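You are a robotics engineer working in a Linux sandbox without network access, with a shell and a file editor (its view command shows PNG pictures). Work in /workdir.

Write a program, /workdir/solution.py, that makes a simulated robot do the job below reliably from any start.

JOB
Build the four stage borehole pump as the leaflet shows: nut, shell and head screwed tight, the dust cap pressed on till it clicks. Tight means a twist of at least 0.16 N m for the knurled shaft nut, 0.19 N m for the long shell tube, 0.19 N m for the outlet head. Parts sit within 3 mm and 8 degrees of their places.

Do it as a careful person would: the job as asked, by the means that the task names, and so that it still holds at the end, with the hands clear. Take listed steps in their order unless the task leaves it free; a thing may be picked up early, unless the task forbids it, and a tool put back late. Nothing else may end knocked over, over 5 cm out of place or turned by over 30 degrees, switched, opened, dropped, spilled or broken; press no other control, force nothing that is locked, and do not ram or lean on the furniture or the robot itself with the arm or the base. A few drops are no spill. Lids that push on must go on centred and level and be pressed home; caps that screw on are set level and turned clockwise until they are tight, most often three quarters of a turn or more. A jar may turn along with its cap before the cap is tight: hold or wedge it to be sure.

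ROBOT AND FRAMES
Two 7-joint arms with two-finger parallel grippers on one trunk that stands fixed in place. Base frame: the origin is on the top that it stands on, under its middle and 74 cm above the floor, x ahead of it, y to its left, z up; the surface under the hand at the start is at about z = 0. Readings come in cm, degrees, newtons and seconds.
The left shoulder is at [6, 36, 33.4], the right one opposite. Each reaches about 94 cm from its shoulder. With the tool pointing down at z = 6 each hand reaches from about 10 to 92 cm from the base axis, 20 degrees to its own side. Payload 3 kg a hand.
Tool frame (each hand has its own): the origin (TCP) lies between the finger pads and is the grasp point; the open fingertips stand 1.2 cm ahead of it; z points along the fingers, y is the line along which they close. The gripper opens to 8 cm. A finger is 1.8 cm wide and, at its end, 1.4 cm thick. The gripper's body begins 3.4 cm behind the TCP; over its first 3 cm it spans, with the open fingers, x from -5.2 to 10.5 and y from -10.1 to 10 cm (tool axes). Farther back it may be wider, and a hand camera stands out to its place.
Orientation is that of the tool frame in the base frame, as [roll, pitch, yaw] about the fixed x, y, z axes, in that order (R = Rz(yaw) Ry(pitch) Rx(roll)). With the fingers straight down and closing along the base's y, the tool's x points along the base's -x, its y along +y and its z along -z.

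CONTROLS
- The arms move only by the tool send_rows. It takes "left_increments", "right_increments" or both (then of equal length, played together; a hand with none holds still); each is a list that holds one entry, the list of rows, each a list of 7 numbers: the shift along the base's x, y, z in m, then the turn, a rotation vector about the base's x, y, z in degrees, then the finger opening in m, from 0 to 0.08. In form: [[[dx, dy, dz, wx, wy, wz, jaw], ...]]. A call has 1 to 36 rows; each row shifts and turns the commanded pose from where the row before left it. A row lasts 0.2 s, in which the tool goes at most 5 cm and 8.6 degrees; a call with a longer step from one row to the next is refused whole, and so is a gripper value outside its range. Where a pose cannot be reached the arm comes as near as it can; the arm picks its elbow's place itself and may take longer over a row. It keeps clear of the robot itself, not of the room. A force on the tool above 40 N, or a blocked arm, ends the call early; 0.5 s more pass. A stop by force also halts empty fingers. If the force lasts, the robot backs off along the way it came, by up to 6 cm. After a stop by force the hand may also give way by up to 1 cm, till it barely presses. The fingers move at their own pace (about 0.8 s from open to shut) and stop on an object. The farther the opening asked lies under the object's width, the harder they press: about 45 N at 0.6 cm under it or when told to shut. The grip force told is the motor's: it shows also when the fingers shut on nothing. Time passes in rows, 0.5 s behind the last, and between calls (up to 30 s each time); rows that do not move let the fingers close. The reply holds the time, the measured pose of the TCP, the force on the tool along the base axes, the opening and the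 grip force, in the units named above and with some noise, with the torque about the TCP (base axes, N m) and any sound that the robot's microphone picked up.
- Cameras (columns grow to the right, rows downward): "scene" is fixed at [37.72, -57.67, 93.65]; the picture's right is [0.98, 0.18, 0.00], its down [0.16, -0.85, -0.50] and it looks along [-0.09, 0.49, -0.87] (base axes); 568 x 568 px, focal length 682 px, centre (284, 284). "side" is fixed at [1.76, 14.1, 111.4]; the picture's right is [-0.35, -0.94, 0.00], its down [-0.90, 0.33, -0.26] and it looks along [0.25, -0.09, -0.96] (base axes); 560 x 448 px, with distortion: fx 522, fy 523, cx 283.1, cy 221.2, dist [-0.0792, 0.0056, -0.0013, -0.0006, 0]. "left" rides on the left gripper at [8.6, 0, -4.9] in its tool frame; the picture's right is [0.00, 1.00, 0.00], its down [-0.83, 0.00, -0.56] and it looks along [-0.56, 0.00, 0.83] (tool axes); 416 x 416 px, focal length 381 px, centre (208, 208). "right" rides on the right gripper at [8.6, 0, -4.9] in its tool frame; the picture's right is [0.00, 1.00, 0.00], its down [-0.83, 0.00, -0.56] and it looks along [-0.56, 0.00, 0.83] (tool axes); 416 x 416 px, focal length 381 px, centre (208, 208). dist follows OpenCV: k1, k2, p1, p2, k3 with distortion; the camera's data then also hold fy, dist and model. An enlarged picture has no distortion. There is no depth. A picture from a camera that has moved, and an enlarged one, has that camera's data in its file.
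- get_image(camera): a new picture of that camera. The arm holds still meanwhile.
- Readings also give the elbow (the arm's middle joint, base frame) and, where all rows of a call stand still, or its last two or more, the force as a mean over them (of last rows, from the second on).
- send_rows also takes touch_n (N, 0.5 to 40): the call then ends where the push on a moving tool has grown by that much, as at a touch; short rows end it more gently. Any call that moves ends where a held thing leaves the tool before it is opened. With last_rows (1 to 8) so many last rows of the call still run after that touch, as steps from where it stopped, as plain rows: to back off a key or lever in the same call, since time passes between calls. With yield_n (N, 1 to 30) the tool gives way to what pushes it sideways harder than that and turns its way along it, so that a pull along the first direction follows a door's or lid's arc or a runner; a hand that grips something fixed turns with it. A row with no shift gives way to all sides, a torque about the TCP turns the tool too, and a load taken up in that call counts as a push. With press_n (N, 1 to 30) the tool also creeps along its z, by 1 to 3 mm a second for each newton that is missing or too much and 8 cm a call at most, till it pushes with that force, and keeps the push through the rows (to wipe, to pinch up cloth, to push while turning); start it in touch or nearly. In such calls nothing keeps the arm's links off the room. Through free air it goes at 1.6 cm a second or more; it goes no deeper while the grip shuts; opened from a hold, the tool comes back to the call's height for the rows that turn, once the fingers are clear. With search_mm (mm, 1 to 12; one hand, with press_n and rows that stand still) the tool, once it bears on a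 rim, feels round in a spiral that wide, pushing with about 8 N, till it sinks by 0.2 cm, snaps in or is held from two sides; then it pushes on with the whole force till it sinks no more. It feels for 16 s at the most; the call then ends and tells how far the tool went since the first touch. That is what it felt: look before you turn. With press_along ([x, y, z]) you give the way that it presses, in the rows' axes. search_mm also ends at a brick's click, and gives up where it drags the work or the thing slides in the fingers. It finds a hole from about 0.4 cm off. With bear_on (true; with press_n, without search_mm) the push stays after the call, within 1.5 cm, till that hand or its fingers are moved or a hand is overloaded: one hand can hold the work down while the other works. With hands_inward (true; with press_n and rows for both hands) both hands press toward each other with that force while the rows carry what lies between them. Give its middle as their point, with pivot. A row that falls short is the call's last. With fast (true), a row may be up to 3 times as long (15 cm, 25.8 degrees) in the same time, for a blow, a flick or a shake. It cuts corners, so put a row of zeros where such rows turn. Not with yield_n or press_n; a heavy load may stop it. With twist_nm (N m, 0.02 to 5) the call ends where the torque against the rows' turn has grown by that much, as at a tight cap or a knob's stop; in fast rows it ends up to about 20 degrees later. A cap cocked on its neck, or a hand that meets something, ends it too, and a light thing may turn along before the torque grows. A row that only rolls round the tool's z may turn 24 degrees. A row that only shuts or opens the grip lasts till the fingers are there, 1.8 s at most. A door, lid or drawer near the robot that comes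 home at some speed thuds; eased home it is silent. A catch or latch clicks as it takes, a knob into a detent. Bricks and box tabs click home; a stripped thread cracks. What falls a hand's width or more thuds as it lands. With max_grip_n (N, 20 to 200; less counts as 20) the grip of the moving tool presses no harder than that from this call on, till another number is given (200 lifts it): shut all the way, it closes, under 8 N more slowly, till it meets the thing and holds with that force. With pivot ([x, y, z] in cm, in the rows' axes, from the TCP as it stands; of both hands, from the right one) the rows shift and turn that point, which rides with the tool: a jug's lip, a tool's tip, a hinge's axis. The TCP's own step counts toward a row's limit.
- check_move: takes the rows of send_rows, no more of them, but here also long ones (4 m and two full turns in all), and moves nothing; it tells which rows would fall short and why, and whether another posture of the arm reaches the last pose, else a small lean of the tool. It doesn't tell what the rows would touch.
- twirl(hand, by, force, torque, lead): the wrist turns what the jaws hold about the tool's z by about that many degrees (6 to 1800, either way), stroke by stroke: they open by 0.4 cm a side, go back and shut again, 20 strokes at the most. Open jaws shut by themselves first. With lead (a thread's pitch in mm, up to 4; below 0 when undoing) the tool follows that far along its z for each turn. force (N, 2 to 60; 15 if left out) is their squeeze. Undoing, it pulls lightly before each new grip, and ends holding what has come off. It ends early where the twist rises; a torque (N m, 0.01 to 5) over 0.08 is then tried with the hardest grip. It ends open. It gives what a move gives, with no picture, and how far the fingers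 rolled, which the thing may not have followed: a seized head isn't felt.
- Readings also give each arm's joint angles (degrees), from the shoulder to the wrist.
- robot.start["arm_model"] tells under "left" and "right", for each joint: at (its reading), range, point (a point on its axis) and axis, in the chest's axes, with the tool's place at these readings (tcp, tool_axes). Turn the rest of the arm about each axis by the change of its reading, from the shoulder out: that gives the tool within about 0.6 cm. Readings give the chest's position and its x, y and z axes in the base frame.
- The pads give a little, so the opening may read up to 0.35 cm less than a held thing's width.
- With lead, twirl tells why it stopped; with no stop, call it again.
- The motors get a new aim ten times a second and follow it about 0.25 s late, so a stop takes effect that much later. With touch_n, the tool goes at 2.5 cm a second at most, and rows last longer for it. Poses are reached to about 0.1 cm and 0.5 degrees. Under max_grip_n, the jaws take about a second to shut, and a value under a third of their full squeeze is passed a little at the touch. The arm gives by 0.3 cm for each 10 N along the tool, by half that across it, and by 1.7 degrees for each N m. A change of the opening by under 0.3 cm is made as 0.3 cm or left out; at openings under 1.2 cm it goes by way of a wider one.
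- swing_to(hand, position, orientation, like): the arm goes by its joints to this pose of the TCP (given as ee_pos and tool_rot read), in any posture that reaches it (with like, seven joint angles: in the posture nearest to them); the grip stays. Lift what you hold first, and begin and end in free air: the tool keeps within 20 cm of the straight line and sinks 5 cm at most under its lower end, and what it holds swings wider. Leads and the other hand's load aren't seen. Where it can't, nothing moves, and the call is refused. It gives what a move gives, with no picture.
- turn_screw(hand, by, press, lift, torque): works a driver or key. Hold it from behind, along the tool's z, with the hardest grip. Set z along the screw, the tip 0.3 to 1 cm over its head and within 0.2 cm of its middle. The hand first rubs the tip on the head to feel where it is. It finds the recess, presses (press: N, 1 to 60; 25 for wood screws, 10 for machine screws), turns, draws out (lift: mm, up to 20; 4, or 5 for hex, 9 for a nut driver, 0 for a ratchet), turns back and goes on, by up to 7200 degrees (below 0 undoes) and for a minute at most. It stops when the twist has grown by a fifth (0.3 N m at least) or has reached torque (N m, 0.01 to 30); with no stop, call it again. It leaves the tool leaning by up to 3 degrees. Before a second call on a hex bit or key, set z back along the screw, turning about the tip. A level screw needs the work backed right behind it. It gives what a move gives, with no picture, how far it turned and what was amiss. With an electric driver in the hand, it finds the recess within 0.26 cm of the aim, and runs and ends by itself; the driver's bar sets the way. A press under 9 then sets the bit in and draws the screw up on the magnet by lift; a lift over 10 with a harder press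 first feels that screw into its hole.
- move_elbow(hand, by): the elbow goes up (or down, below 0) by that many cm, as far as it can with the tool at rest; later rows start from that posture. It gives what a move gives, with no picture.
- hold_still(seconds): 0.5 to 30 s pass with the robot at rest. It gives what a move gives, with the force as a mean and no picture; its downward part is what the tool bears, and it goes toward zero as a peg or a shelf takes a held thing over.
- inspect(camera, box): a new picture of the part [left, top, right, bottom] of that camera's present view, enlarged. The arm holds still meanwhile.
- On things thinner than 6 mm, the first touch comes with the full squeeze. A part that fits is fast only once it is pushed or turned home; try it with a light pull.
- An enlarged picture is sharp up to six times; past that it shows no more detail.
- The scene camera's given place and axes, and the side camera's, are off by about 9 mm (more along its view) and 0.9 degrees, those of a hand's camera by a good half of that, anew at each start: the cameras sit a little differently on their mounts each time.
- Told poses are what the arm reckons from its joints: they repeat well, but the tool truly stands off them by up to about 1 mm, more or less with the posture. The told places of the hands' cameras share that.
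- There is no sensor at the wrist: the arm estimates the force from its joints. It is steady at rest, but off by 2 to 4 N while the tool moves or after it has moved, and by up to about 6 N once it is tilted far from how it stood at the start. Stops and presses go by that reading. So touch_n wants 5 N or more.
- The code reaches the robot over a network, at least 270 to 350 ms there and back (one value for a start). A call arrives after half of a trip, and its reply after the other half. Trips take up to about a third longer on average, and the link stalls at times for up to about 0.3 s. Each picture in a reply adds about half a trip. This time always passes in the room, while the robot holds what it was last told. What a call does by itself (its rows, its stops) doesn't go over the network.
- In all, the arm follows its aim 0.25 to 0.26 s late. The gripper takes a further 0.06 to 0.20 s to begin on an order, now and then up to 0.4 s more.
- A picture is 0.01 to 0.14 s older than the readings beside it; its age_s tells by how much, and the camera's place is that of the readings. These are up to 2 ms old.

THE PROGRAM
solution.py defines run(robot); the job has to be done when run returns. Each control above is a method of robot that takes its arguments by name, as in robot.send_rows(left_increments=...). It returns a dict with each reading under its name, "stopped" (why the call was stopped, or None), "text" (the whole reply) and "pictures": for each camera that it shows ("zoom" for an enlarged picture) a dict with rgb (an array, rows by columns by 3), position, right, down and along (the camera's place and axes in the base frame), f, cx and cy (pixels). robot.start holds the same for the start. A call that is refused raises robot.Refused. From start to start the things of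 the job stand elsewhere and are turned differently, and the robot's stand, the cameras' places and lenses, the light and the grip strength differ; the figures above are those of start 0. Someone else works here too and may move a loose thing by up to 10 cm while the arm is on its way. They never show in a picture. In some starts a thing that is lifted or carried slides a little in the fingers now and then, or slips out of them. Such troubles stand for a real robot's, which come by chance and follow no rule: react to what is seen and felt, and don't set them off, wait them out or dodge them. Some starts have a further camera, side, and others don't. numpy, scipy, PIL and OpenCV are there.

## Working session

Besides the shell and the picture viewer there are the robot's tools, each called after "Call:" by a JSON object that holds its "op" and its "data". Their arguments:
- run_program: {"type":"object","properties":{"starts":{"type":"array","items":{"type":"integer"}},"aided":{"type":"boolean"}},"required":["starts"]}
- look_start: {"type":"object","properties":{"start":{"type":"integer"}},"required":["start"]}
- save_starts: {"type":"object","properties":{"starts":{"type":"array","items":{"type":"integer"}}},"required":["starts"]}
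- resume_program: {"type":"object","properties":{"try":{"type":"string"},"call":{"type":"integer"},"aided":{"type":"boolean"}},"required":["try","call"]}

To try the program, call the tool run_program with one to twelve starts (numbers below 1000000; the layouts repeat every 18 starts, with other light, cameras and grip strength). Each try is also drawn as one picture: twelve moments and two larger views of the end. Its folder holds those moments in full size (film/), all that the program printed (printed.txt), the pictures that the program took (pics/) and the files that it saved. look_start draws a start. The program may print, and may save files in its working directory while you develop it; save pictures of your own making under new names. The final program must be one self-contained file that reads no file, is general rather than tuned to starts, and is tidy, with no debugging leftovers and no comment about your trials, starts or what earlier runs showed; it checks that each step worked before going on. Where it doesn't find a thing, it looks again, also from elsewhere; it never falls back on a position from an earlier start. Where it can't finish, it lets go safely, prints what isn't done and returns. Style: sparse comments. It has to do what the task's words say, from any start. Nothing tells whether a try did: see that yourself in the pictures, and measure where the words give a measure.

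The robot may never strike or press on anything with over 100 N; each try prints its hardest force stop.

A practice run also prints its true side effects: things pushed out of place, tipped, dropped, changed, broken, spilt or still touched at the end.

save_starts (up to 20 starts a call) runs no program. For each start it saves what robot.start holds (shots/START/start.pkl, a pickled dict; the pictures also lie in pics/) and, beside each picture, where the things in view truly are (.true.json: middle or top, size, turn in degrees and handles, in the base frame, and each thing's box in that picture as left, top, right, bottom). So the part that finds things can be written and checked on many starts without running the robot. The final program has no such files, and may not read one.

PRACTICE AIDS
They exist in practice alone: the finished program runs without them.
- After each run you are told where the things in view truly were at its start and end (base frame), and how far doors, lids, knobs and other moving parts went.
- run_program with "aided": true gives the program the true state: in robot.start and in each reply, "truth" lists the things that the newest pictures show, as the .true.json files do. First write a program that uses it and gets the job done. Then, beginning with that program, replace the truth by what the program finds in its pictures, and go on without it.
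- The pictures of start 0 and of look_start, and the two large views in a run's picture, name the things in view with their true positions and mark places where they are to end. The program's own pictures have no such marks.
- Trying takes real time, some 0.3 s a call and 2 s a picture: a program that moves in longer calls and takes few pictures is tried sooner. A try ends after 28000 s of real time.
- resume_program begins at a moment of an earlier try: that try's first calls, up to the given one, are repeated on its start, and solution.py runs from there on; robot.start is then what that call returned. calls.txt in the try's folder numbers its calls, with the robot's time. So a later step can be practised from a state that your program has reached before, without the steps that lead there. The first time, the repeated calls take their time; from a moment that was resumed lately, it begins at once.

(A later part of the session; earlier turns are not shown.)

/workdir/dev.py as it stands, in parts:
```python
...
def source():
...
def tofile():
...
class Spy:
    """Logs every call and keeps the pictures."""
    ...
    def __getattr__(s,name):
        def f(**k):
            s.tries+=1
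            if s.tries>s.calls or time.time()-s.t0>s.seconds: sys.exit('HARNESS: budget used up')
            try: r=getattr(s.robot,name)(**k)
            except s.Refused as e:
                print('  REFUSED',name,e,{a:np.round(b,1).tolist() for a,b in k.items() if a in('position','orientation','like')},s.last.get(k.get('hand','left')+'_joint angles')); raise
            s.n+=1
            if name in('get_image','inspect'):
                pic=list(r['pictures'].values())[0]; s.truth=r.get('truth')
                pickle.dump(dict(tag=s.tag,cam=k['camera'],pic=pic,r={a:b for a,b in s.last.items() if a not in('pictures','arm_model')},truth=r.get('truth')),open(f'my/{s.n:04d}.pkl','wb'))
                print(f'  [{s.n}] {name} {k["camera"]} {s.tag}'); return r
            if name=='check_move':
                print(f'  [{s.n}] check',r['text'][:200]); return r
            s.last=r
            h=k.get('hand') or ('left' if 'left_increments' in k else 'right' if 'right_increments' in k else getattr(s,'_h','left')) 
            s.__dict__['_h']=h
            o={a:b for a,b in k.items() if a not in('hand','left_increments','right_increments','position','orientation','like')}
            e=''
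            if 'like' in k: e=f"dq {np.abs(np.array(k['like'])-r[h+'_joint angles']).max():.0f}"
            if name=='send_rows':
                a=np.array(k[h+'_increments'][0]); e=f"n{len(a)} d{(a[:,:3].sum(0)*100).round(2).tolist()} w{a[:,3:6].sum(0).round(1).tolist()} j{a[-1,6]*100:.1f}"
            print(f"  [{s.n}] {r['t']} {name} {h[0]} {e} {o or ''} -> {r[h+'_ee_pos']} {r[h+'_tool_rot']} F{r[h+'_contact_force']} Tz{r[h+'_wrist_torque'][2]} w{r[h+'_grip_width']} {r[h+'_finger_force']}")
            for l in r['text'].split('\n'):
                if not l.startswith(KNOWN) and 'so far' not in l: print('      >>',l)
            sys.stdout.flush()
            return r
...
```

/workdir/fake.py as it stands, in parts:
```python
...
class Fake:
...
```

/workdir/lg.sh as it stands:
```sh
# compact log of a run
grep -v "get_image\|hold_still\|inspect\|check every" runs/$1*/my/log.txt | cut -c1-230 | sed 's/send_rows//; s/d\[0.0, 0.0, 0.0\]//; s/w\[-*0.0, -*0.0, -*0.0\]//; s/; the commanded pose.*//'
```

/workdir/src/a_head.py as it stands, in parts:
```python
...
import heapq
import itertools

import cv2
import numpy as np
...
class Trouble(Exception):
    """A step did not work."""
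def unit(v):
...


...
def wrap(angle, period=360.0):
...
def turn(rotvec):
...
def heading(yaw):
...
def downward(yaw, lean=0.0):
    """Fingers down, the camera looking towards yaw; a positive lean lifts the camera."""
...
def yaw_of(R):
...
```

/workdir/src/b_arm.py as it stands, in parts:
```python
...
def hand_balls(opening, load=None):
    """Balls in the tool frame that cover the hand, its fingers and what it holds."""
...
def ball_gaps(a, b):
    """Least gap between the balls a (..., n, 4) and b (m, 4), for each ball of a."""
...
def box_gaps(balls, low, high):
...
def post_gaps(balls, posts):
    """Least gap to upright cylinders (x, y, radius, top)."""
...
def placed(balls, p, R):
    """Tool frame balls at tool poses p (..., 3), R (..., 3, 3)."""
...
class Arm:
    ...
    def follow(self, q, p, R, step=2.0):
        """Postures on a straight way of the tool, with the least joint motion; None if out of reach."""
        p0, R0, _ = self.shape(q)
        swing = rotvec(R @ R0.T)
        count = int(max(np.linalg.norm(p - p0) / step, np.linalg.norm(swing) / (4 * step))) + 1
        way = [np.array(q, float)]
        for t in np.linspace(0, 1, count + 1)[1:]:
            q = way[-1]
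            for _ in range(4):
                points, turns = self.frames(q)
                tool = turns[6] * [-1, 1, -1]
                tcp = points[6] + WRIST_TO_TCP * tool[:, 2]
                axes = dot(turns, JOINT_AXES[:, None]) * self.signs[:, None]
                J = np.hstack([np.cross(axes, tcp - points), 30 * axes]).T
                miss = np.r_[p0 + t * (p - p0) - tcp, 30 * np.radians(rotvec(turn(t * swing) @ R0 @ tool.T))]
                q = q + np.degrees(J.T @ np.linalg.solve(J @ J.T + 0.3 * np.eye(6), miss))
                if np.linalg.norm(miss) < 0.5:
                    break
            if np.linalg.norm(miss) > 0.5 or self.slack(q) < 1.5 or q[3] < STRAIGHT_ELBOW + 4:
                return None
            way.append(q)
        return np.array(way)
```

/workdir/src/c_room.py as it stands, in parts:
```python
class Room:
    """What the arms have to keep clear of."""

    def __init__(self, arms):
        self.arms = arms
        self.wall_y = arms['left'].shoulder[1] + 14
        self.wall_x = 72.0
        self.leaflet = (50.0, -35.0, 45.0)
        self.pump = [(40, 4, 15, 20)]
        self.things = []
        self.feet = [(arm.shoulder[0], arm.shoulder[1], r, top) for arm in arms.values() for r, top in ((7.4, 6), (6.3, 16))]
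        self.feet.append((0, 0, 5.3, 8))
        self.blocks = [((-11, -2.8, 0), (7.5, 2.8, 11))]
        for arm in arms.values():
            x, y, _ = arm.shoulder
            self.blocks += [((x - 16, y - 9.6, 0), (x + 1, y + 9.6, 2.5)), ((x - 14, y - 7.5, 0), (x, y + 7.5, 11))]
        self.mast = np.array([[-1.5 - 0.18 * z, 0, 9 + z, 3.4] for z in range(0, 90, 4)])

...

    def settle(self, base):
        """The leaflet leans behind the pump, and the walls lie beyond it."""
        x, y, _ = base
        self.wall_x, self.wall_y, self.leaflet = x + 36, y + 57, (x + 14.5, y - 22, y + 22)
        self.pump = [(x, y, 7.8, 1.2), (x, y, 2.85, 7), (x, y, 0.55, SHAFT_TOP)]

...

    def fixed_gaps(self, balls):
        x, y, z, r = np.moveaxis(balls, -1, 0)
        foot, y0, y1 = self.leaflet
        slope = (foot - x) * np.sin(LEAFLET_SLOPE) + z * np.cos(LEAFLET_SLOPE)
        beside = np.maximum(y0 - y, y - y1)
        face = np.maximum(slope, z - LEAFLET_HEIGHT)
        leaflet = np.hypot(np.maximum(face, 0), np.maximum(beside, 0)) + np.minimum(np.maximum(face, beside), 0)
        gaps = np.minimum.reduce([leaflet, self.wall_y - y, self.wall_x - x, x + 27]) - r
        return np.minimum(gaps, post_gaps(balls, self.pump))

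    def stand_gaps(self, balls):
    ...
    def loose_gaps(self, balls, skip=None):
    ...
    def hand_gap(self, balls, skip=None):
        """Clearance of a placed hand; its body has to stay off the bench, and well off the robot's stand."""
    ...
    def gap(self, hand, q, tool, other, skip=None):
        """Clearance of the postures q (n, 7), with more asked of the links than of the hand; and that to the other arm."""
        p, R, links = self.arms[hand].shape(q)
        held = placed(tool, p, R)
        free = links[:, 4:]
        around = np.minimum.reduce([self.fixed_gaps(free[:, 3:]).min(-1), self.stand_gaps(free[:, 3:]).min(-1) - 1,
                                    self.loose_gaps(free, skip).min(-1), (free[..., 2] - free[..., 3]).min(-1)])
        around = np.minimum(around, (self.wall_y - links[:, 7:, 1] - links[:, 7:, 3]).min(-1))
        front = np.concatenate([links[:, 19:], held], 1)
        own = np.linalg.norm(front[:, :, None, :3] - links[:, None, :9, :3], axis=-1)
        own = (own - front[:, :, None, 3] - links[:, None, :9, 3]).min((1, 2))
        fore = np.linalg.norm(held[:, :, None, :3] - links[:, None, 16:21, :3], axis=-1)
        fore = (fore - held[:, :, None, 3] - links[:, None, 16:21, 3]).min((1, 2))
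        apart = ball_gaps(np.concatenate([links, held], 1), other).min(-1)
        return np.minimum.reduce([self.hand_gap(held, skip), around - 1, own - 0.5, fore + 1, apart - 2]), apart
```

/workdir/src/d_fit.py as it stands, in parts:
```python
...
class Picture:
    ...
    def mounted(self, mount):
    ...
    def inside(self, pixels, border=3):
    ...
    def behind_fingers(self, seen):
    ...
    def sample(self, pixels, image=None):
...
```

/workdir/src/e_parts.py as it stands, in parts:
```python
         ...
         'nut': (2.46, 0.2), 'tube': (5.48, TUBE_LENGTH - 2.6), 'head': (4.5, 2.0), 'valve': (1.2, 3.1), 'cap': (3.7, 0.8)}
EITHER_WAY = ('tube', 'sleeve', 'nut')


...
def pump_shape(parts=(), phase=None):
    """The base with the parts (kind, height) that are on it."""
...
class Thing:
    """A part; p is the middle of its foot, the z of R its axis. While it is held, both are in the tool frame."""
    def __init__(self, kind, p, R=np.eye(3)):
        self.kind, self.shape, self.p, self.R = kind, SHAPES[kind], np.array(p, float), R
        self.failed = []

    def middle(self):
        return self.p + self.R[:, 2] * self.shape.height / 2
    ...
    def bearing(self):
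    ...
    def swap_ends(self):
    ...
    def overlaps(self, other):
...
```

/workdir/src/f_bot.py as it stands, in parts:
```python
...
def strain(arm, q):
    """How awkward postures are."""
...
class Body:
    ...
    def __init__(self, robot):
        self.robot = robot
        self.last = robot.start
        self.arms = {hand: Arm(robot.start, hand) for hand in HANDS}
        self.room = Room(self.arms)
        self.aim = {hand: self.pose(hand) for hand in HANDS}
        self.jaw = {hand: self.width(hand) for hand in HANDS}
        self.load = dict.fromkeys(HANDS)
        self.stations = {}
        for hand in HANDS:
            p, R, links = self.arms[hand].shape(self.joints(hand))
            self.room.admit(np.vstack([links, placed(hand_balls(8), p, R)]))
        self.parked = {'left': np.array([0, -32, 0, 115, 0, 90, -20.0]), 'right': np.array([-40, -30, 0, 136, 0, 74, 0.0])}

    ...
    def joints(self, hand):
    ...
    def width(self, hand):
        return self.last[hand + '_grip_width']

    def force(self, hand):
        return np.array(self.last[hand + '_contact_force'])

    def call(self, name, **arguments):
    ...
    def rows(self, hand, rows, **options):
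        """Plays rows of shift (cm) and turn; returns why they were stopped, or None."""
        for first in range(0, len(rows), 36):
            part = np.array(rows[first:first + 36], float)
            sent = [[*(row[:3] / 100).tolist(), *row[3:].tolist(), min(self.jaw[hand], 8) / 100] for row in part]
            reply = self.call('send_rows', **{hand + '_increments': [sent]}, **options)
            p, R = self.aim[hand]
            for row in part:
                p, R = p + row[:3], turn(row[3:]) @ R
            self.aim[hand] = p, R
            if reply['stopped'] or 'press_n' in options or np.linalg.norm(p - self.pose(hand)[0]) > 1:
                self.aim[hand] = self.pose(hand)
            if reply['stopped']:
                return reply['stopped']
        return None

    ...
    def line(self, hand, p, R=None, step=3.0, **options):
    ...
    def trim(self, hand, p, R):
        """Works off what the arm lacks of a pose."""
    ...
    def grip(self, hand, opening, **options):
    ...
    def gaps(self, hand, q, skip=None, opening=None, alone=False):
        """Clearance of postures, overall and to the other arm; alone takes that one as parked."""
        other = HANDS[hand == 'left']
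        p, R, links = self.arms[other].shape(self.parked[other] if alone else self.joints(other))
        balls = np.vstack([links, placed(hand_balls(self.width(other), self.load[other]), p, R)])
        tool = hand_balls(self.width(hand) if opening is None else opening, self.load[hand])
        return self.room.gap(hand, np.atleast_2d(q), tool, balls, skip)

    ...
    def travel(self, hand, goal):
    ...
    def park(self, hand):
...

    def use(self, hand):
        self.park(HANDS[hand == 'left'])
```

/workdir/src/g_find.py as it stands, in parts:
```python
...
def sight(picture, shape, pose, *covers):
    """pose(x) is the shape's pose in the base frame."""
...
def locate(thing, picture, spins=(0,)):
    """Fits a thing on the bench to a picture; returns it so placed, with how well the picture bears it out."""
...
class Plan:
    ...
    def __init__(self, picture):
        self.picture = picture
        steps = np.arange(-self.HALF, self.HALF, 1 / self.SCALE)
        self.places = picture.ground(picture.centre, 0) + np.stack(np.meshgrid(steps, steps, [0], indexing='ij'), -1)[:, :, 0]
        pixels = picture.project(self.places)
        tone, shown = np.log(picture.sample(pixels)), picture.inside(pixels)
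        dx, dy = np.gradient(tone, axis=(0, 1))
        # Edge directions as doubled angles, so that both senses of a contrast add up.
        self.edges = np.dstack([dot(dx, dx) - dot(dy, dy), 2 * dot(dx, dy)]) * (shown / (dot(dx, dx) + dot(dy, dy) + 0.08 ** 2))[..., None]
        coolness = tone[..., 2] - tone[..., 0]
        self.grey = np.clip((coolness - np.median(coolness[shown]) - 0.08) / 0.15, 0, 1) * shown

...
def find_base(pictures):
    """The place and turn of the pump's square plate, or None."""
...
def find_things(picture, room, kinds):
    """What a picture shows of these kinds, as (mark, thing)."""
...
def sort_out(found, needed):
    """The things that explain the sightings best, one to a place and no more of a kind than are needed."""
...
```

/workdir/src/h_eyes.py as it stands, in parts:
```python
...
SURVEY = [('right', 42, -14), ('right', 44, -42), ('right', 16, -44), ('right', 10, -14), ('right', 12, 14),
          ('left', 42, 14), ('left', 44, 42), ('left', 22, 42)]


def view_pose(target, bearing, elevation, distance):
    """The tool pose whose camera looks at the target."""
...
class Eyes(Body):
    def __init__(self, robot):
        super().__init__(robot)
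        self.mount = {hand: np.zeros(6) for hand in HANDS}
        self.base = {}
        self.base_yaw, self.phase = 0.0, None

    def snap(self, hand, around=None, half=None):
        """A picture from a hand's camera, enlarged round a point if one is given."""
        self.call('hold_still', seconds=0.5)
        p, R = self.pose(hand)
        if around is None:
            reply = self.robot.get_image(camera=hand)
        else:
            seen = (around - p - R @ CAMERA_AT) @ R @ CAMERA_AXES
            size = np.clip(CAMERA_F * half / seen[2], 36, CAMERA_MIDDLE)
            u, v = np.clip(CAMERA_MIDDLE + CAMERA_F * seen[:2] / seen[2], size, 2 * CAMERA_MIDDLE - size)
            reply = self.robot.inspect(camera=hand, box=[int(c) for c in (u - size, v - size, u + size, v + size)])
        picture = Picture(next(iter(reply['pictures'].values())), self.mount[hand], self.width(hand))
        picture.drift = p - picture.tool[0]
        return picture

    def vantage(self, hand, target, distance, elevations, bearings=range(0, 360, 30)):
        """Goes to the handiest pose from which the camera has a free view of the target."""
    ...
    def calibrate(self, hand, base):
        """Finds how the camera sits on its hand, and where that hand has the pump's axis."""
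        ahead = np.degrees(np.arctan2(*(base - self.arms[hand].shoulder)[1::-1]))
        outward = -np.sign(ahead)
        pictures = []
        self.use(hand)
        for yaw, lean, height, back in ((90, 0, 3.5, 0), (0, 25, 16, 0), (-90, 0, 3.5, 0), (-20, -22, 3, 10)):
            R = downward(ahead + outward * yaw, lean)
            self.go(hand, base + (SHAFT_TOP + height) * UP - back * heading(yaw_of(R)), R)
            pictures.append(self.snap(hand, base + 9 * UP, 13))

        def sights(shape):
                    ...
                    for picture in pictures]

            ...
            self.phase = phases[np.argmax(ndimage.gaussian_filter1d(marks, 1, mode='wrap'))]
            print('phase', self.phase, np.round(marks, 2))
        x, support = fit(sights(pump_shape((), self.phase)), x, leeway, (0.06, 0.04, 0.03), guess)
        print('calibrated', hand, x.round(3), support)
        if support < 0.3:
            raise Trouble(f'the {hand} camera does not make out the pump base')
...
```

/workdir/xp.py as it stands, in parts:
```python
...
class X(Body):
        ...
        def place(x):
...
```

```bash
cd /workdir; sh lg.sh 022 | sed -n '/^in hand nut/,$p' | cut -c1-190 | head -32; sh lg.sh 020 | grep -B8 "at 15.81" | cut -c1-200; grep -n "twirl" runs/02[3-8]*/my/log.txt | cut -c1-150 | head -20
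```

```text
in hand nut [-0.05 -0.02 -0.   -0.15  0.86  0.  ] 0.84
pump [ 0.02 -0.04 -0.01] 0.67
  [119] 966.9  r n1 d[0.07, -0.03, -2.51] w[0.7, -0.6, 0.0] j0.0  -> [38.44, 3.93, 20.02] [-179.8, 0.8, -120.3] F[1.7, -0.1, -1.4] Tz0.34 w2.39 45.5
  [120] 967.9  r n1 d[0.02, -0.01, 0.05] w[0.1, 0.0, 0.2] j0.0  -> [38.43, 3.93, 20.15] [-179.8, 0.8, -119.7] F[1.8, -0.5, -1.9] Tz0.27 w2.39 44.8
  [121] 969.1  r n1 d[0.03, -0.01, -0.05] w[0.1, 0.0, -0.2] j0.0  -> [38.55, 3.83, 20.08] [-179.8, 0.8, -119.7] F[1.3, -1.0, -1.6] Tz0.12 w2.39 45.2
  [122] 970.2  r n1 d[-0.07, 0.07, 0.0] w[0.1, 0.0, -0.2] j0.0  -> [38.4, 3.97, 20.05] [-179.8, 0.8, -120.2] F[0.9, -1.6, -1.3] Tz0.29 w2.39 45.1
  [123] 972.5  r n12 d[0.0, 0.0, -1.67]  j0.0 {'touch_n': 6} -> [38.46, 3.95, 19.3] [-179.8, 0.8, -120.2] F[0.7, -1.6, 0.5] Tz0.29 w2.39 44.7
      >> stopped in row 7 (right hand): the force on the tool changed by as much as was asked
reached 17.916386750291455
    TRUE {'name': 'knurled shaft nut', 'centre': [38.5, 4.0, 18.4], 'size': [2.5, 2.5, 1.2], 'yaw': -118.0, 'tilt': 0, 'foot_top_z': [17.8, 19.0]}
    TRUE {'name': 'top bearing', 'centre': [38.5, 4.0, 16.2], 'size': [4.7, 4.7, 1.4], 'yaw': 109.0, 'tilt': 0, 'foot_top_z': [15.5, 16.9]}
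    TRUE {'name': 'diffuser plate', 'centre': [38.5, 4.0, 15.2], 'size': [4.9, 4.9, 1.0], 'yaw': 115.0, 'tilt': 0, 'foot_top_z': [14.7, 15.7]}
  [126] 1038.8 twirl r  {'by': 1080, 'force': 15, 'torque': 0.22, 'lead': 1.25} -> [38.47, 3.98, 18.89] [179.1, -0.3, 129.1] F[0.2, -2.2, -0.7] Tz0.22 w3.82 0.0
      >> fingers rolled: 1010.0
      >> strokes: 7
z [ 0.01  0.07 17.51]
    TRUE {'name': 'knurled shaft nut', 'centre': [38.5, 4.0, 18.1], 'size': [2.5, 2.5, 1.2], 'yaw': -43.0, 'tilt': 0, 'foot_top_z': [17.5, 18.7]}
    TRUE {'name': 'top bearing', 'centre': [38.5, 4.0, 16.2], 'size': [4.7, 4.7, 1.4], 'yaw': 109.0, 'tilt': 0, 'foot_top_z': [15.5, 16.9]}
    TRUE {'name': 'diffuser plate', 'centre': [38.5, 4.0, 15.2], 'size': [4.9, 4.9, 1.0], 'yaw': 115.0, 'tilt': 0, 'foot_top_z': [14.7, 15.7]}
  [129] 1104.4 twirl r  {'by': 1080, 'force': 15, 'torque': 0.22, 'lead': 1.25} -> [38.49, 3.99, 18.55] [179.4, 0.7, 138.3] F[1.8, -0.9, -2.6] Tz0.13 w3.78 0.2
      >> fingers rolled: 890.0
      >> strokes: 6
z [ 0.03  0.08 17.17]
    TRUE {'name': 'knurled shaft nut', 'centre': [38.5, 4.0, 17.8], 'size': [2.5, 2.5, 1.2], 'yaw': 161.0, 'tilt': 0, 'foot_top_z': [17.2, 18.4]}
    TRUE {'name': 'top bearing', 'centre': [38.5, 4.0, 16.2], 'size': [4.7, 4.7, 1.4], 'yaw': 109.0, 'tilt': 0, 'foot_top_z': [15.5, 16.9]}
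    TRUE {'name': 'diffuser plate', 'centre': [38.5, 4.0, 15.2], 'size': [4.9, 4.9, 1.0], 'yaw': 115.0, 'tilt': 0, 'foot_top_z': [14.7, 15.7]}
  [132] 1142.3 twirl r  {'by': 1080, 'force': 15, 'torque': 0.22, 'lead': 1.25} -> [38.49, 3.93, 18.34] [-179.4, 0.2, -90.6] F[0.6, -0.7, -2.8] Tz0.37 w3.58 0.0
      >> fingers rolled: 274.0
      >> strokes: 4
      >> stopped: the twist at the wrist rose to the torque asked for
z [ 0.03  0.02 16.96]
    TRUE {'name': 'knurled shaft nut', 'centre': [38.5, 4.0, 17.7], 'size': [2.5, 2.5, 1.2], 'yaw': -114.0, 'tilt': 0, 'foot_top_z': [17.1, 18.3]}
  [209] 390.0  l n12 d[11.28, 29.27, 13.21] w[0.2, 0.1, 43.0] j0.0  -> [38.47, 4.0, 23.12] [-179.9, 0.1, 142.9] F[-2.6, 0.9, -0.9] Tz-0.03 w1.48 44.5
   loose [ 0.12 -0.03 -0.13 -0.13  0.91 -0.57] 0.6
in hand impeller [ 0.12 -0.03 -0.13 -0.13  0.91 -0.57] 0.6
pump [0.03 0.02 0.  ] 0.59
  [212] 393.3  l n1 d[0.12, -0.03, -2.65] w[-0.7, -0.7, 0.6] j0.0  -> [38.59, 3.91, 20.44] [-180.0, 0.9, 143.4] F[-0.9, 1.2, 0.6] Tz0.25 w1.48 45.3
  [213] 394.4  l n1 d[0.01, 0.03, 0.05] w[-0.1, 0.1, 0.2] j0.0  -> [38.57, 3.94, 20.51] [-180.0, 0.8, 143.9] F[-1.8, 1.8, -0.2] Tz0.21 w1.48 44.9
  [214] 398.2  l n17 d[0.0, 0.0, -4.03]  j0.0 {'touch_n': 7} -> [38.55, 3.95, 17.62] [-180.0, 0.8, 143.8] F[-1.8, 2.2, -0.6] Tz0.02 w1.48 44.6
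      >> stopped in row 14 (left hand): the force on the tool changed by as much as was asked
lowered impeller seat 9.5 low 13.5 at 15.81 True
runs/023_start0/my/log.txt:1:  [1] 1156.7 twirl r  {'by': 120, 'force': 20, 'torque': 0.22, 'lead': 1.25} -> [38.49, 3.99, 18.34] [-179.7, -0.3, -93.4
runs/023_start0/my/log.txt:8:  [4] 1171.3 twirl r  {'by': 120, 'force': 20, 'torque': 0.22, 'lead': 1.25} -> [38.49, 3.99, 18.33] [-179.8, -0.3, -95.8
runs/023_start0/my/log.txt:15:  [7] 1185.9 twirl r  {'by': 120, 'force': 20, 'torque': 0.3, 'lead': 1.25} -> [38.52, 4.03, 18.3] [-179.9, -0.3, -99.3]
runs/023_start0/my/log.txt:22:  [10] 1202.9 twirl r  {'by': 120, 'force': 20, 'torque': 0.3, 'lead': 1.25} -> [38.56, 4.02, 18.29] [-180.0, -0.2, -144
runs/023_start0/my/log.txt:29:  [13] 1222.5 twirl r  {'by': 120, 'force': 20, 'torque': 0.4, 'lead': 1.25} -> [38.45, 4.01, 18.29] [180.0, 0.1, 155.6]
runs/023_start0/my/log.txt:35:  [16] 1248.4 twirl r  {'by': 120, 'force': 20, 'torque': 0.5, 'lead': 1.25} -> [38.56, 3.97, 18.24] [180.0, 0.2, 155.7]
runs/023_start0/my/log.txt:41:  [19] 1273.6 twirl r  {'by': 120, 'force': 20, 'torque': 0.7, 'lead': 1.25} -> [38.5, 4.0, 18.19] [-180.0, 0.2, 156.1] 
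runs/023_start0/my/log.txt:47:  [22] 1299.5 twirl r  {'by': 120, 'force': 20, 'torque': 1.0, 'lead': 1.25} -> [38.46, 4.0, 18.14] [-180.0, 0.3, 156.4]
runs/023_start0/my/log.txt:53:  [25] 1325.1 twirl r  {'by': 120, 'force': 20, 'torque': 1.5, 'lead': 1.25} -> [38.5, 3.98, 18.11] [-180.0, 0.0, 156.7]
runs/024_start0/my/log.txt:89:  [67] 1240.5 twirl r  {'by': 120, 'force': 45, 'torque': 0.3, 'lead': 1.25} -> [38.56, 4.01, 18.3] [-179.6, -0.4, -137.
runs/024_start0/my/log.txt:96:  [70] 1254.8 twirl r  {'by': 120, 'force': 45, 'torque': 0.4, 'lead': 1.25} -> [38.6, 4.05, 18.32] [-179.8, -0.3, -142.
runs/024_start0/my/log.txt:103:  [73] 1269.0 twirl r  {'by': 120, 'force': 45, 'torque': 0.5, 'lead': 1.25} -> [38.62, 4.07, 18.31] [-179.9, -0.3, -14
runs/025_start0/my/log.txt:35:  [27] 1224.5 twirl l  {'by': 360, 'force': 20, 'torque': 0.3, 'lead': 1.5} -> [38.49, 3.98, 18.08] [179.7, -0.5, 99.7] 
runs/025_start0/my/log.txt:42:  [30] 1256.1 twirl l  {'by': 360, 'force': 20, 'torque': 0.3, 'lead': 1.5} -> [38.5, 4.07, 17.96] [179.6, -1.2, 99.6] F
runs/025_start0/my/log.txt:49:  [33] 1297.0 twirl l  {'by': 360, 'force': 20, 'torque': 0.3, 'lead': 1.5} -> [38.52, 3.95, 17.85] [-180.0, -0.9, 102.1
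runs/025_start0/my/log.txt:100:  [72] 1374.5 twirl l  {'by': 360, 'force': 20, 'torque': 0.3, 'lead': 1.5} -> [38.44, 4.03, 21.81] [179.5, -0.6, -40.0
runs/025_start0/my/log.txt:107:  [75] 1407.5 twirl l  {'by': 360, 'force': 20, 'torque': 0.3, 'lead': 1.5} -> [38.47, 4.01, 21.79] [179.8, -0.2, -40.5
runs/025_start0/my/log.txt:114:  [78] 1440.4 twirl l  {'by': 360, 'force': 20, 'torque': 0.3, 'lead': 1.5} -> [38.44, 4.02, 21.85] [180.0, 0.0, -40.6]
runs/025_start0/my/log.txt:121:  [81] 1473.2 twirl l  {'by': 360, 'force': 20, 'torque': 0.3, 'lead': 1.5} -> [38.55, 3.92, 21.86] [180.0, -0.1, -40.8
runs/027_start0/my/log.txt:89:  [68] 1310.3 twirl r  {'by': 360, 'force': 20, 'torque': 0.3, 'lead': 1.5} -> [38.47, 3.99, 18.19] [-179.6, 0.2, 160.1]
```

```bash
cd /workdir; python3 - <<'E'
import re
def sub(f,a,b,n=1):
    s=open(f'/workdir/src/{f}.py').read(); assert a in s,(f,a); open(f'/workdir/src/{f}.py','w').write(s.replace(a,b) if n==0 else s.replace(a,b,n))
def cut(f,a,b,new):
    s=open(f'/workdir/src/{f}.py').read(); i=s.index(a); j=s.index(b,i) if b else len(s); open(f'/workdir/src/{f}.py','w').write(s[:i]+new+s[j:])
# room
sub('c_room','class Room:','LEAFLET_SLOPE, LEAFLET_HEIGHT = np.radians(64), 29\n\n\nclass Room:')
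sub('c_room',"        self.pump = [(40, 4, 15, 20)]\n","        self.plate = (25, -15, 0), (55, 25, 1.2)\n        self.pump = [(40, 4, 15, 20)]\n")
cut('c_room','    def settle(','    def fixed_gaps','''    def settle(self, base, yaw):
        """The leaflet leans behind the pump, and the walls lie beyond it."""
        x, y, _ = base
        half = 5.55 * np.abs(heading(yaw)).sum()
        self.wall_x, self.wall_y = max(self.wall_x, x + 36), max(self.wall_y, y + 57)
        self.leaflet = (x + 14.5, y - 22, y + 22)
        self.plate = (x - half, y - half, 0), (x + half, y + half, 1.1)
        self.pump = [(x, y, 2.85, 7), (x, y, 0.55, SHAFT_TOP)]

    def shows(self, picture, thing):
        """Whether a thing lies where parts can, with nothing known between it and the camera."""
        ray = np.linspace(np.r_[thing.middle(), 0], np.r_[picture.p, 0], 40)[:-8]
        gaps = np.minimum.reduce([self.fixed_gaps(ray), self.stand_gaps(ray), ball_gaps(ray, picture.arms) + 1])
        off_plate = box_gaps(ray[0] * [1, 1, 0, 0], *self.plate) > 0.5
        return off_plate and ray[0, 0] > -6 and ray[0, 1] > -62 and gaps.min() > 0

''')
sub('c_room',"return np.minimum(gaps, post_gaps(balls, self.pump))","return np.minimum.reduce([gaps, box_gaps(balls, *self.plate), post_gaps(balls, self.pump)])")
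sub('c_room',"fore + 1, apart - 2])","fore + 1, apart - 5])")
# finding
sub('g_find',"        tone, shown = np.log(picture.sample(pixels)), picture.inside(pixels)\n",
"""        fingers = picture.behind_fingers((self.places[::4, ::4].reshape(-1, 3) - picture.p) @ picture.R).reshape(len(steps) // 4, -1)
        tone = np.log(picture.sample(pixels))
        shown = picture.inside(pixels) & ~ndimage.binary_dilation(fingers, iterations=2).repeat(4, 0).repeat(4, 1)
""")
sub('e_parts',"        self.failed = []\n","        self.failed = []\n        self.either_way = kind in ('tube', 'sleeve', 'nut')\n")
sub('e_parts',"EITHER_WAY = ('tube', 'sleeve', 'nut')\n","")
# motion
sub('f_bot',"        self.stations = {}\n","        self.stations, self.sounds = {}, []\n")
sub('f_bot',"""        return self.last

    def rows""","""        self.sounds += [line for line in self.last['text'].splitlines() if line.startswith('heard')]
        return self.last

    def rows""")
cut('f_bot',"            self.aim[hand] = p, R\n            if reply","        return None\n\n    def steps","""            short = 'press_n' not in options and np.linalg.norm(p - self.pose(hand)[0]) > 1
            self.aim[hand] = self.pose(hand) if reply['stopped'] or short or 'press_n' in options else (p, R)
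            if reply['stopped'] or short:
                return reply['stopped'] or f'the {hand} hand fell short'
""")
sub('f_bot',"""    def force(self, hand):
        return np.array(self.last[hand + '_contact_force'])
""","""    def twist(self, hand):
        return self.last[hand + '_wrist_torque'][2]

    def balls(self, hand, q):
        p, R, links = self.arms[hand].shape(q)
        return np.vstack([links, placed(hand_balls(self.width(hand), self.load[hand]), p, R)])
""")
cut('f_bot',"            p, R, links = self.arms[hand].shape(self.joints(hand))\n","        self.parked =","            self.room.admit(self.balls(hand, self.joints(hand)))\n")
cut('f_bot',"        p, R, links = self.arms[other].shape(self.parked[other] if","        tool = hand_balls","        balls = self.balls(other, self.parked[other] if alone else self.joints(other))\n")
# eyes
sub('h_eyes',"          ('left', 42, 14), ('left', 44, 42), ('left', 22, 42)]\n","""          ('left', 42, 14), ('left', 44, 42), ('left', 22, 42)]
SECOND_LOOK = [('left', 32, 46), ('left', 54, 32), ('left', 28, 24), ('left', 8, 22), ('left', 46, 2), ('right', 26, 0),
               ('right', 6, -22), ('right', 28, -28), ('right', 54, -30), ('right', 30, -50)]
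""")
sub('h_eyes',"        self.base_yaw, self.phase = 0.0, None\n","        self.base_yaw, self.phase = 0.0, None\n        self.hand, self.held = 'right', None\n        self.fitted, self.empty = [], []\n\n    def use(self, hand):\n        self.park(HANDS[hand == 'left'])\n        self.hand = hand\n")
cut('f_bot',"\n    def use(self, hand):",None,"\n\n")
sub('h_eyes',"        picture.drift = p - picture.tool[0]\n","""        picture.hand, picture.drift = hand, p - picture.tool[0]
        other = HANDS[hand == 'left']
        picture.arms = np.vstack([self.arms[hand].shape(self.joints(hand))[2][:21], self.balls(other, self.joints(other))])
""")
sub('h_eyes',"            print('phase', self.phase, np.round(marks, 2))\n","            print('phase', self.phase, np.round(marks, 2))  # dev\n")
sub('h_eyes',"        print('calibrated', hand, x.round(3), support)\n","        print('calibrated', hand, x.round(3), support)  # dev\n")
s=open('/workdir/src/h_eyes.py').read().rstrip('\n')+'''

    def views(self, views):
        """Pictures of the bench from high up, of those places that the arms get to."""
        for hand, x, y in views:
            try:
                self.vantage(hand, np.array([x, y, 0.0]), 46, (85, 72, 60, 50))
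            except Trouble:
                continue
            yield self.snap(hand)

    def missing(self):
        counts = Counter(NEEDED)
        counts.subtract([kind for kind, _ in self.fitted] + [thing.kind for thing in [*self.room.things, self.held] if thing])
        return +counts

    def admit(self, pictures):
        """Adds what the pictures show of the parts that are not accounted for."""
        found = [(mark, thing) for picture in pictures for mark, thing in find_things(picture, self.room, self.missing())
                 if not any(thing.overlaps(other) for other in self.room.things)
                 and sum(thing.kind == other.kind and thing.overlaps(other) for other in self.empty) < 3]
        for thing in sort_out(found, self.missing()):
            thing.failed = [grasp for other in self.empty if thing.overlaps(other) for grasp in other.failed]
            self.room.things.append(thing)
            print('found', thing.kind, thing.middle().round(1), thing.upright())  # dev

    def search(self, kind, near=None):
        """Looks for a part that is missing, first round a place."""
        views = SURVEY + SECOND_LOOK
        if near is not None:
            views = sorted(views, key=lambda view: np.hypot(view[1] - near[0], view[2] - near[1]))
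            views = [(self.hand, *near[:2]), (HANDS[self.hand == 'left'], *near[:2])] + views
        for picture in self.views(views):
            lacking = self.missing()[kind]
            self.admit([picture])
            if self.missing()[kind] < lacking:
                return
        raise Trouble(f'a {kind} is nowhere to be seen')

    def look_round(self):
        pictures = list(self.views(SURVEY))
        base = find_base(pictures)
        if base is None:
            base = find_base(list(self.views(SECOND_LOOK)))
        if base is None:
            raise Trouble('the pump base is nowhere to be seen')
        self.base_yaw = base[3]
        self.room.settle(base[:3], base[3])
        for hand in HANDS:
            self.calibrate(hand, base[:3])
        self.room.settle(self.base[self.hand], self.base_yaw)
        for picture in pictures:
            picture.p, picture.R = picture.mounted(self.mount[picture.hand])
        self.admit(pictures)
        while self.missing():
            self.search(next(iter(self.missing())))


'''
open('/workdir/src/h_eyes.py','w').write(s)
sub('a_head',"import itertools\n","import itertools\nfrom collections import Counter\n")
E
cat > src/i_hands.py <<'E'
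# ---------------------------------------------------------------- picking and placing

# Leans of the hand with what each costs. At 45 degrees the shaft passes the palm, so a part can be lowered far down it.
LEVEL = {0: 0.0}
STEEP = {0: 0.0, 20: 0.6, -20: 0.6, 32: 1.0, -27: 1.2, 45: 1.2, 50: 1.6, 55: 2.0}
DEEP = {45: 0.0, 50: 0.6, 55: 1.5}
BACKWARD = {-45: 0.0}
LYING = {45: 0.0, 35: 0.5, -25: 0.3, -12: 0.8, 0: 1.5}
HOVER, LIFT = 8.0, 1.5


def grasp_pose(thing, yaw, lean):
    R = downward(yaw, lean)
    pad = R @ [-0.7 * np.clip(lean / 40, -1, 1), 0, 1.2]
    tip = 1.2 * abs(R[2, 2]) + 0.9 * abs(R[2, 0])
    if thing.upright():
        return (thing.middle() - pad) * [1, 1, 0] + (thing.p[2] + GRIPS[thing.kind][1] + tip - 0.3 * (lean < -40)) * UP, R
    at = thing.p + max(thing.shape.height - 1.4, thing.shape.height / 2) * thing.R[:, 2]
    return at + max(tip + 0.2 - at[2], 0.1) * UP, R


def opening_for(thing):
    return min(GRIPS[thing.kind][0] + 1.8, 8.0)


def tipped(R, axis, onto):
    """R turned the shortest way till its axis points along onto."""
    axis = R @ axis
    return turn(unit(np.cross(axis, onto)) * np.degrees(np.arccos(np.clip(axis @ onto, -1, 1)))) @ R


class Hands(Eyes):
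    def approach(self, hand, q, thing, opening):
        """The posture at which a clear way to the grasp at q begins, or None."""
        arm = self.arms[hand]
        p, R, _ = arm.shape(q)
        rise = arm.follow(q, p + LIFT * UP, R)
        for steep in (0, 0.7, 3) if rise is not None else ():
            way = arm.follow(rise[-1], p + LIFT * UP + (HOVER - LIFT) * unit(steep * UP - R[:, 2]), R)
            if way is not None and self.gaps(hand, way, thing, opening, True)[0].min() > 0.4:
                return way[-1]
        return None

    def best_grasp(self, thing, leans, limit=np.inf):
        """The handiest grasp under a limit of cost, as (cost, hand, yaw, lean, posture above it), or None."""
        best, opening = None, opening_for(thing)
        ways = itertools.product(leans.items(), range(0, 360, 10))
        if not thing.upright():
            ways = [((lean, extra), thing.bearing() + 180 * (lean <= 0)) for lean, extra in LYING.items()]
        for (lean, extra), yaw in ways:
            p, R = grasp_pose(thing, yaw, lean)
            if extra > limit or self.room.hand_gap(placed(hand_balls(opening), p, R), thing) < 0.25:
                continue
            for hand in HANDS:
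                if any(hand == h and lean == tilt and abs(wrap(yaw - turned)) < 20 for h, turned, tilt in thing.failed):
                    continue
                postures, costs = self.postures(hand, p, R, 0.25, skip=thing, opening=opening, alone=True)
                for q, cost in zip(postures[:6:2], costs[:6:2] + extra + 0.3 * (hand != self.hand)):
                    above = self.approach(hand, q, thing, opening) if cost < limit else None
                    if above is not None:
                        best, limit = (cost, hand, yaw, lean, above), cost
        return best

    def choose(self, things, leans):
        """The handiest of the things with its grasp, or None."""
        best = None
        for thing in things:
            grasp = self.best_grasp(thing, leans, best[1][0] if best else np.inf)
            best = (thing, grasp) if grasp else best
            if thing.either_way and not thing.upright():
                thing.swap_ends()
                grasp = self.best_grasp(thing, leans, best[1][0] if best else np.inf)
                best = (thing, grasp) if grasp else best
                if not grasp:
                    thing.swap_ends()
        return best

    def reachable(self, hand, *places):
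        shifts = np.diff([self.aim[hand][0], *places], axis=0) / 100
        rows = [[*shift.tolist(), 0, 0, 0, min(self.jaw[hand], 8) / 100] for shift in shifts]
        return 'fall short' not in self.robot.check_move(**{hand + '_increments': [rows]})['text']

    def holds(self, thing):
        return abs(self.width(self.hand) + 0.2 - GRIPS[thing.kind][0]) < 0.5 and self.last[self.hand + '_finger_force'] > 8

    def mislay(self, thing, near):
        """Forgets where a part was and looks for it."""
        if thing in self.room.things:
            self.room.things.remove(thing)
            self.empty.append(thing)
        self.search(thing.kind, near)

    def take(self, thing, grasp):
        """One try at a grasp; tells whether the thing is in hand."""
        _, hand, yaw, lean, above = grasp
        print('==', thing.kind, thing.p.round(1), np.round(grasp[0], 2), grasp[1:4], above.round())  # dev
        thing.failed.append((hand, yaw, lean))
        try:
            self.use(hand)
            self.grip(hand, opening_for(thing))
            self.travel(hand, above)
        except Trouble:
            print('amiss: no way')  # dev
            return False
        picture = self.snap(hand, thing.middle(), np.hypot(thing.shape.radius, thing.shape.height / 2) + 1.5)
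        seen, support = locate(thing, picture, range(0, 60, 12) if thing.kind == 'impeller' else [0])
        print('located', thing.kind, seen.middle().round(2), (seen.middle() - thing.middle()).round(2), round(support, 2))  # dev
        if support <= 0.4:
            print('amiss: unseen')  # dev
            self.mislay(thing, thing.middle())
            return False
        thing.p, thing.R = seen.p, seen.R
        if not thing.upright():
            yaw += wrap(thing.bearing() - yaw, 180)
        p, R = grasp_pose(thing, yaw, lean)
        hover, goal = self.aim[hand][0], p + picture.drift
        if not self.reachable(hand, goal + LIFT * UP, goal):
            print('amiss: barred')  # dev
            return False
        if self.line(hand, goal + LIFT * UP, R, 1.0, touch_n=9) or self.line(hand, goal, R, 0.5, touch_n=9):
            print('amiss: blocked')  # dev
            self.line(hand, hover)
            return False
        thing.failed.pop()
        self.trim(hand, goal, R)
        self.grip(hand, 0, max_grip_n=200)
        if self.holds(thing):
            self.rows(hand, [np.r_[LIFT / 3 * UP, 0, 0, 0]] * 3)
        if self.holds(thing):
            self.line(hand, hover, step=1.5)
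        if not self.holds(thing):
            print('amiss: lost')  # dev
            self.grip(hand, opening_for(thing))
            self.line(hand, hover)
            return False
        self.room.things.remove(thing)
        thing.p, thing.R = (thing.p - p) @ R, R.T @ thing.R
        self.held, self.load[hand] = thing, thing.balls()
        return True

    def make_room(self, wanted):
        """Puts a neighbour aside that is in the way of the hand."""
        things = self.room.things

        def apart(thing):
            return min(np.linalg.norm(thing.middle() - other.middle()) for other in wanted)

        near = sorted((thing for thing in things if thing not in wanted and apart(thing) < 22), key=apart)
        for gone in [[thing] for thing in near] + [near[:count] for count in range(2, len(near) + 1)]:
            self.room.things = [thing for thing in things if thing not in gone]
            helps = self.choose(wanted, STEEP)
            self.room.things = things
            choice = helps and self.choose(gone, STEEP)
            if choice:
                print('== aside')  # dev
                if self.take(*choice):
                    self.stand_up(helps[0].p)
                return
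        if not any(thing.failed for thing in wanted):
            raise Trouble(f'no way to take the {wanted[0].kind}')
        for thing in wanted:
            thing.failed = []

    def fetch(self, kind, leans):
        """Takes an upright part at one of the leans; one that lies, or stands badly, is first stood elsewhere."""
        for _ in range(16):
            wanted = [thing for thing in self.room.things if thing.kind == kind]
            if not wanted:
                self.search(kind)
                continue
            choice = self.choose(wanted, leans)
            final = choice and choice[0].upright()
            choice = choice or self.choose(wanted, STEEP)
            if not choice:
                self.make_room(wanted)
            elif self.take(*choice):
                if final:
                    return
                self.stand_up()
        raise Trouble(f'could not take a {kind}')

    def in_hand(self, picture):
        """Refines how the held part sits between the fingers; tells whether that is known and near to what it was."""
        thing, (p, R) = self.held, picture.tool
        half = thing.shape.height / 2

        def seat(x):
            Q = turn([x[3], x[4], 0]) @ thing.R @ turn([0, 0, x[5]])
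            return thing.middle() + x[:3] - half * Q[:, 2], Q

        edges = sight(picture, thing.shape, lambda x: (p + R @ seat(x)[0], R @ seat(x)[1]))
        x, support = fit([edges], np.zeros(6), [0.2, 0.05, 0.1, 0.4, 0.6, 8], (0.15, 0.1, 0.06, 0.04, 0.025, 0.02))
        slid, better = fit([edges], np.zeros(6), [0.5, 0.05, 0.5, 1, 8, 8], (0.3, 0.2, 0.15, 0.1, 0.06, 0.04, 0.025, 0.02))
        print('   tight', x.round(2), round(support, 2), 'loose', slid.round(2), round(better, 2))  # dev
        if better > support + 0.06:
            x, support = slid, better
        print('in hand', thing.kind, x.round(2), round(support, 2))  # dev
        if support > 0.35:
            thing.p, thing.R = seat(x)
            self.load[self.hand] = thing.balls()
        return support > 0.35 and np.linalg.norm(x[:3]) < 0.7 and abs(x[4]) < 7

    def pose_for(self, foot, yaw):
        """The tool pose near a yaw that has the held part upright with its foot at a place."""
        thing = self.held
        R = tipped(downward(yaw), thing.R[:, 2], UP)
        if thing.kind == 'impeller':
            x, y, _ = R @ thing.R[:, 0]
            R = turn([0, 0, wrap(self.base_yaw + self.phase - np.degrees(np.arctan2(y, x)), 60)]) @ R
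        return foot - R @ thing.p, R

    def way_to(self, foot, depth, at_pump):
        """The handiest yaw and posture from which the held part can be lowered by depth from a place, or None."""
        hand, best = self.hand, None
        arm = self.arms[hand]
        for yaw in range(0, 360, 20):
            p, R = self.pose_for(foot, yaw)
            postures, costs = self.postures(hand, p, R, 0.2)
            for q, cost in zip(postures[:6:2], costs[:6:2] + np.abs(postures[:6:2] - self.joints(hand)).max(1) / 150):
                way = arm.follow(q, p - depth * UP, R) if best is None or cost < best[0] else None
                if way is not None and self.sweep_gap(way, at_pump) > (0.5 if at_pump else 0.2):
                    cost += strain(arm, way[-1]) / 2
                    best = (cost, yaw, q) if best is None or cost < best[0] else best
        return best and best[1:]

    def sweep_gap(self, way, at_pump):
        """Clearance of the arm without its load; at the pump the hand may come near to that."""
        pump, load = self.room.pump, self.load[self.hand]
        self.room.pump, self.load[self.hand] = [(*pump[0][:2], 0, 0)] if at_pump else pump, None
        gap = self.gaps(self.hand, way)[0].min()
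        self.room.pump, self.load[self.hand] = pump, load
        return gap

    def carry(self, q):
        """Takes the held part to a posture; tells whether it is still in hand. If not, it is looked for."""
        try:
            self.travel(self.hand, q)
        except Trouble:
            if self.holds(self.held):
                raise
        return not self.slipped()

    def slipped(self):
        thing = self.held
        if self.holds(thing):
            return False
        print('amiss: slipped out')  # dev
        self.let_go(opening_for(thing))
        self.line(self.hand, self.aim[self.hand][0] + 5 * UP, touch_n=9)
        self.search(thing.kind, self.pose(self.hand)[0])
        return True

    def let_go(self, opening):
        self.grip(self.hand, opening)
        self.held = self.load[self.hand] = None

    def free_spots(self, radius, avoid=None):
        """Free places of the bench, the handiest first."""
        spots = np.array([[x, y, 0.0] for x in range(22, 50, 4) for y in range(-44, 45, 4)])
        balls = np.column_stack([spots + 3 * UP, np.full(len(spots), radius)])
        free = np.minimum.reduce([self.room.loose_gaps(balls), self.room.fixed_gaps(balls) - 4, self.room.stand_gaps(balls) - 8])
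        if avoid is not None:
            free = np.minimum(free, np.linalg.norm(spots - avoid, axis=1) - 20)
        handy = np.minimum(free, 8) - np.linalg.norm(spots - [38, 0.6 * self.arms[self.hand].shoulder[1], 0], axis=1) / 6
        return spots[[i for i in np.argsort(-handy) if free[i] > 2][:16]]

    def put_down(self, p, R):
        hand, thing = self.hand, self.held
        self.line(hand, p + 1.2 * UP, R, 1.0, touch_n=9)
        self.line(hand, p - 0.6 * UP, R, 0.2, touch_n=6)
        self.let_go(opening_for(thing))
        self.line(hand, self.aim[hand][0] + 0.7 * UP)
        self.line(hand, p + 3 * UP - 6 * R[:, 2])
        thing.p, thing.R, thing.failed = p + R @ thing.p, R @ thing.R, []
        self.room.things.append(thing)

    def stand_up(self, avoid=None):
        """Stands the held part on a free place of the bench."""
        for spot in self.free_spots(self.held.shape.radius, avoid):
            way = self.way_to(spot + 5 * UP, 5, False)
            if way:
                if self.carry(way[1]):
                    self.in_hand(self.snap(self.hand))
                    self.put_down(*self.pose_for(spot, way[0]))
                return
        raise Trouble(f'no place to stand the {self.held.kind}')

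    def lay_down(self):
        """Lays the held part on the bench, so that it is next taken by its other end."""
        hand, thing = self.hand, self.held

        def pose(spot, yaw):
            R = downward(yaw, 45)
            R = tipped(R, thing.R[:, 2], unit(R @ thing.R[:, 2] * [1, 1, 0]))
            return spot + thing.shape.radius * UP - R @ thing.middle(), R

        for spot in self.free_spots(thing.shape.height / 2):
            ways = []
            for yaw in range(0, 360, 30):
                p, R = pose(spot, yaw)
                q, cost = self.postures(hand, p + 6 * UP, R)
                way = self.arms[hand].follow(q[0], p, R) if len(q) else None
                if way is not None and self.sweep_gap(way, False) > 0.2:
                    laid = Thing(thing.kind, p + R @ thing.p, R @ thing.R)
                    laid.swap_ends()
                    self.load[hand] = None
                    grasp = self.best_grasp(laid, STEEP)
                    self.load[hand] = thing.balls()
                    ways += [(cost[0] + grasp[0], yaw, q[0])] if grasp else []
            if ways:
                _, yaw, q = min(ways, key=lambda way: way[0])
                if self.carry(q):
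                    self.in_hand(self.snap(hand))
                    self.put_down(*pose(spot, yaw))
                    thing.swap_ends()
                    thing.either_way = False
                return
        raise Trouble(f'no place to lay the {thing.kind}')


E
cat > src/j_job.py <<'E'
# ---------------------------------------------------------------- the job

STACK = ([('sleeve', 3.0)] + [(kind, SEAT + rise + STAGE * stage) for stage in range(4)
                              for kind, rise in (('bowl', 0), ('impeller', 0.5), ('diffuser', 1.4))] + [('bearing', SEAT + 4 * STAGE)])
# The height of the foot where the thread begins and where it ends, the pitch in mm, and the twist in N m to turn it with.
THREADS = {'nut': (17.8, 17.05, 1.25, 0.22), 'tube': (6.4, 5.9, 1.5, 0.3), 'head': (19.0, 18.5, 1.5, 0.3)}
VALVE_SEAT, CAP_SEAT = 19.3, 22.2
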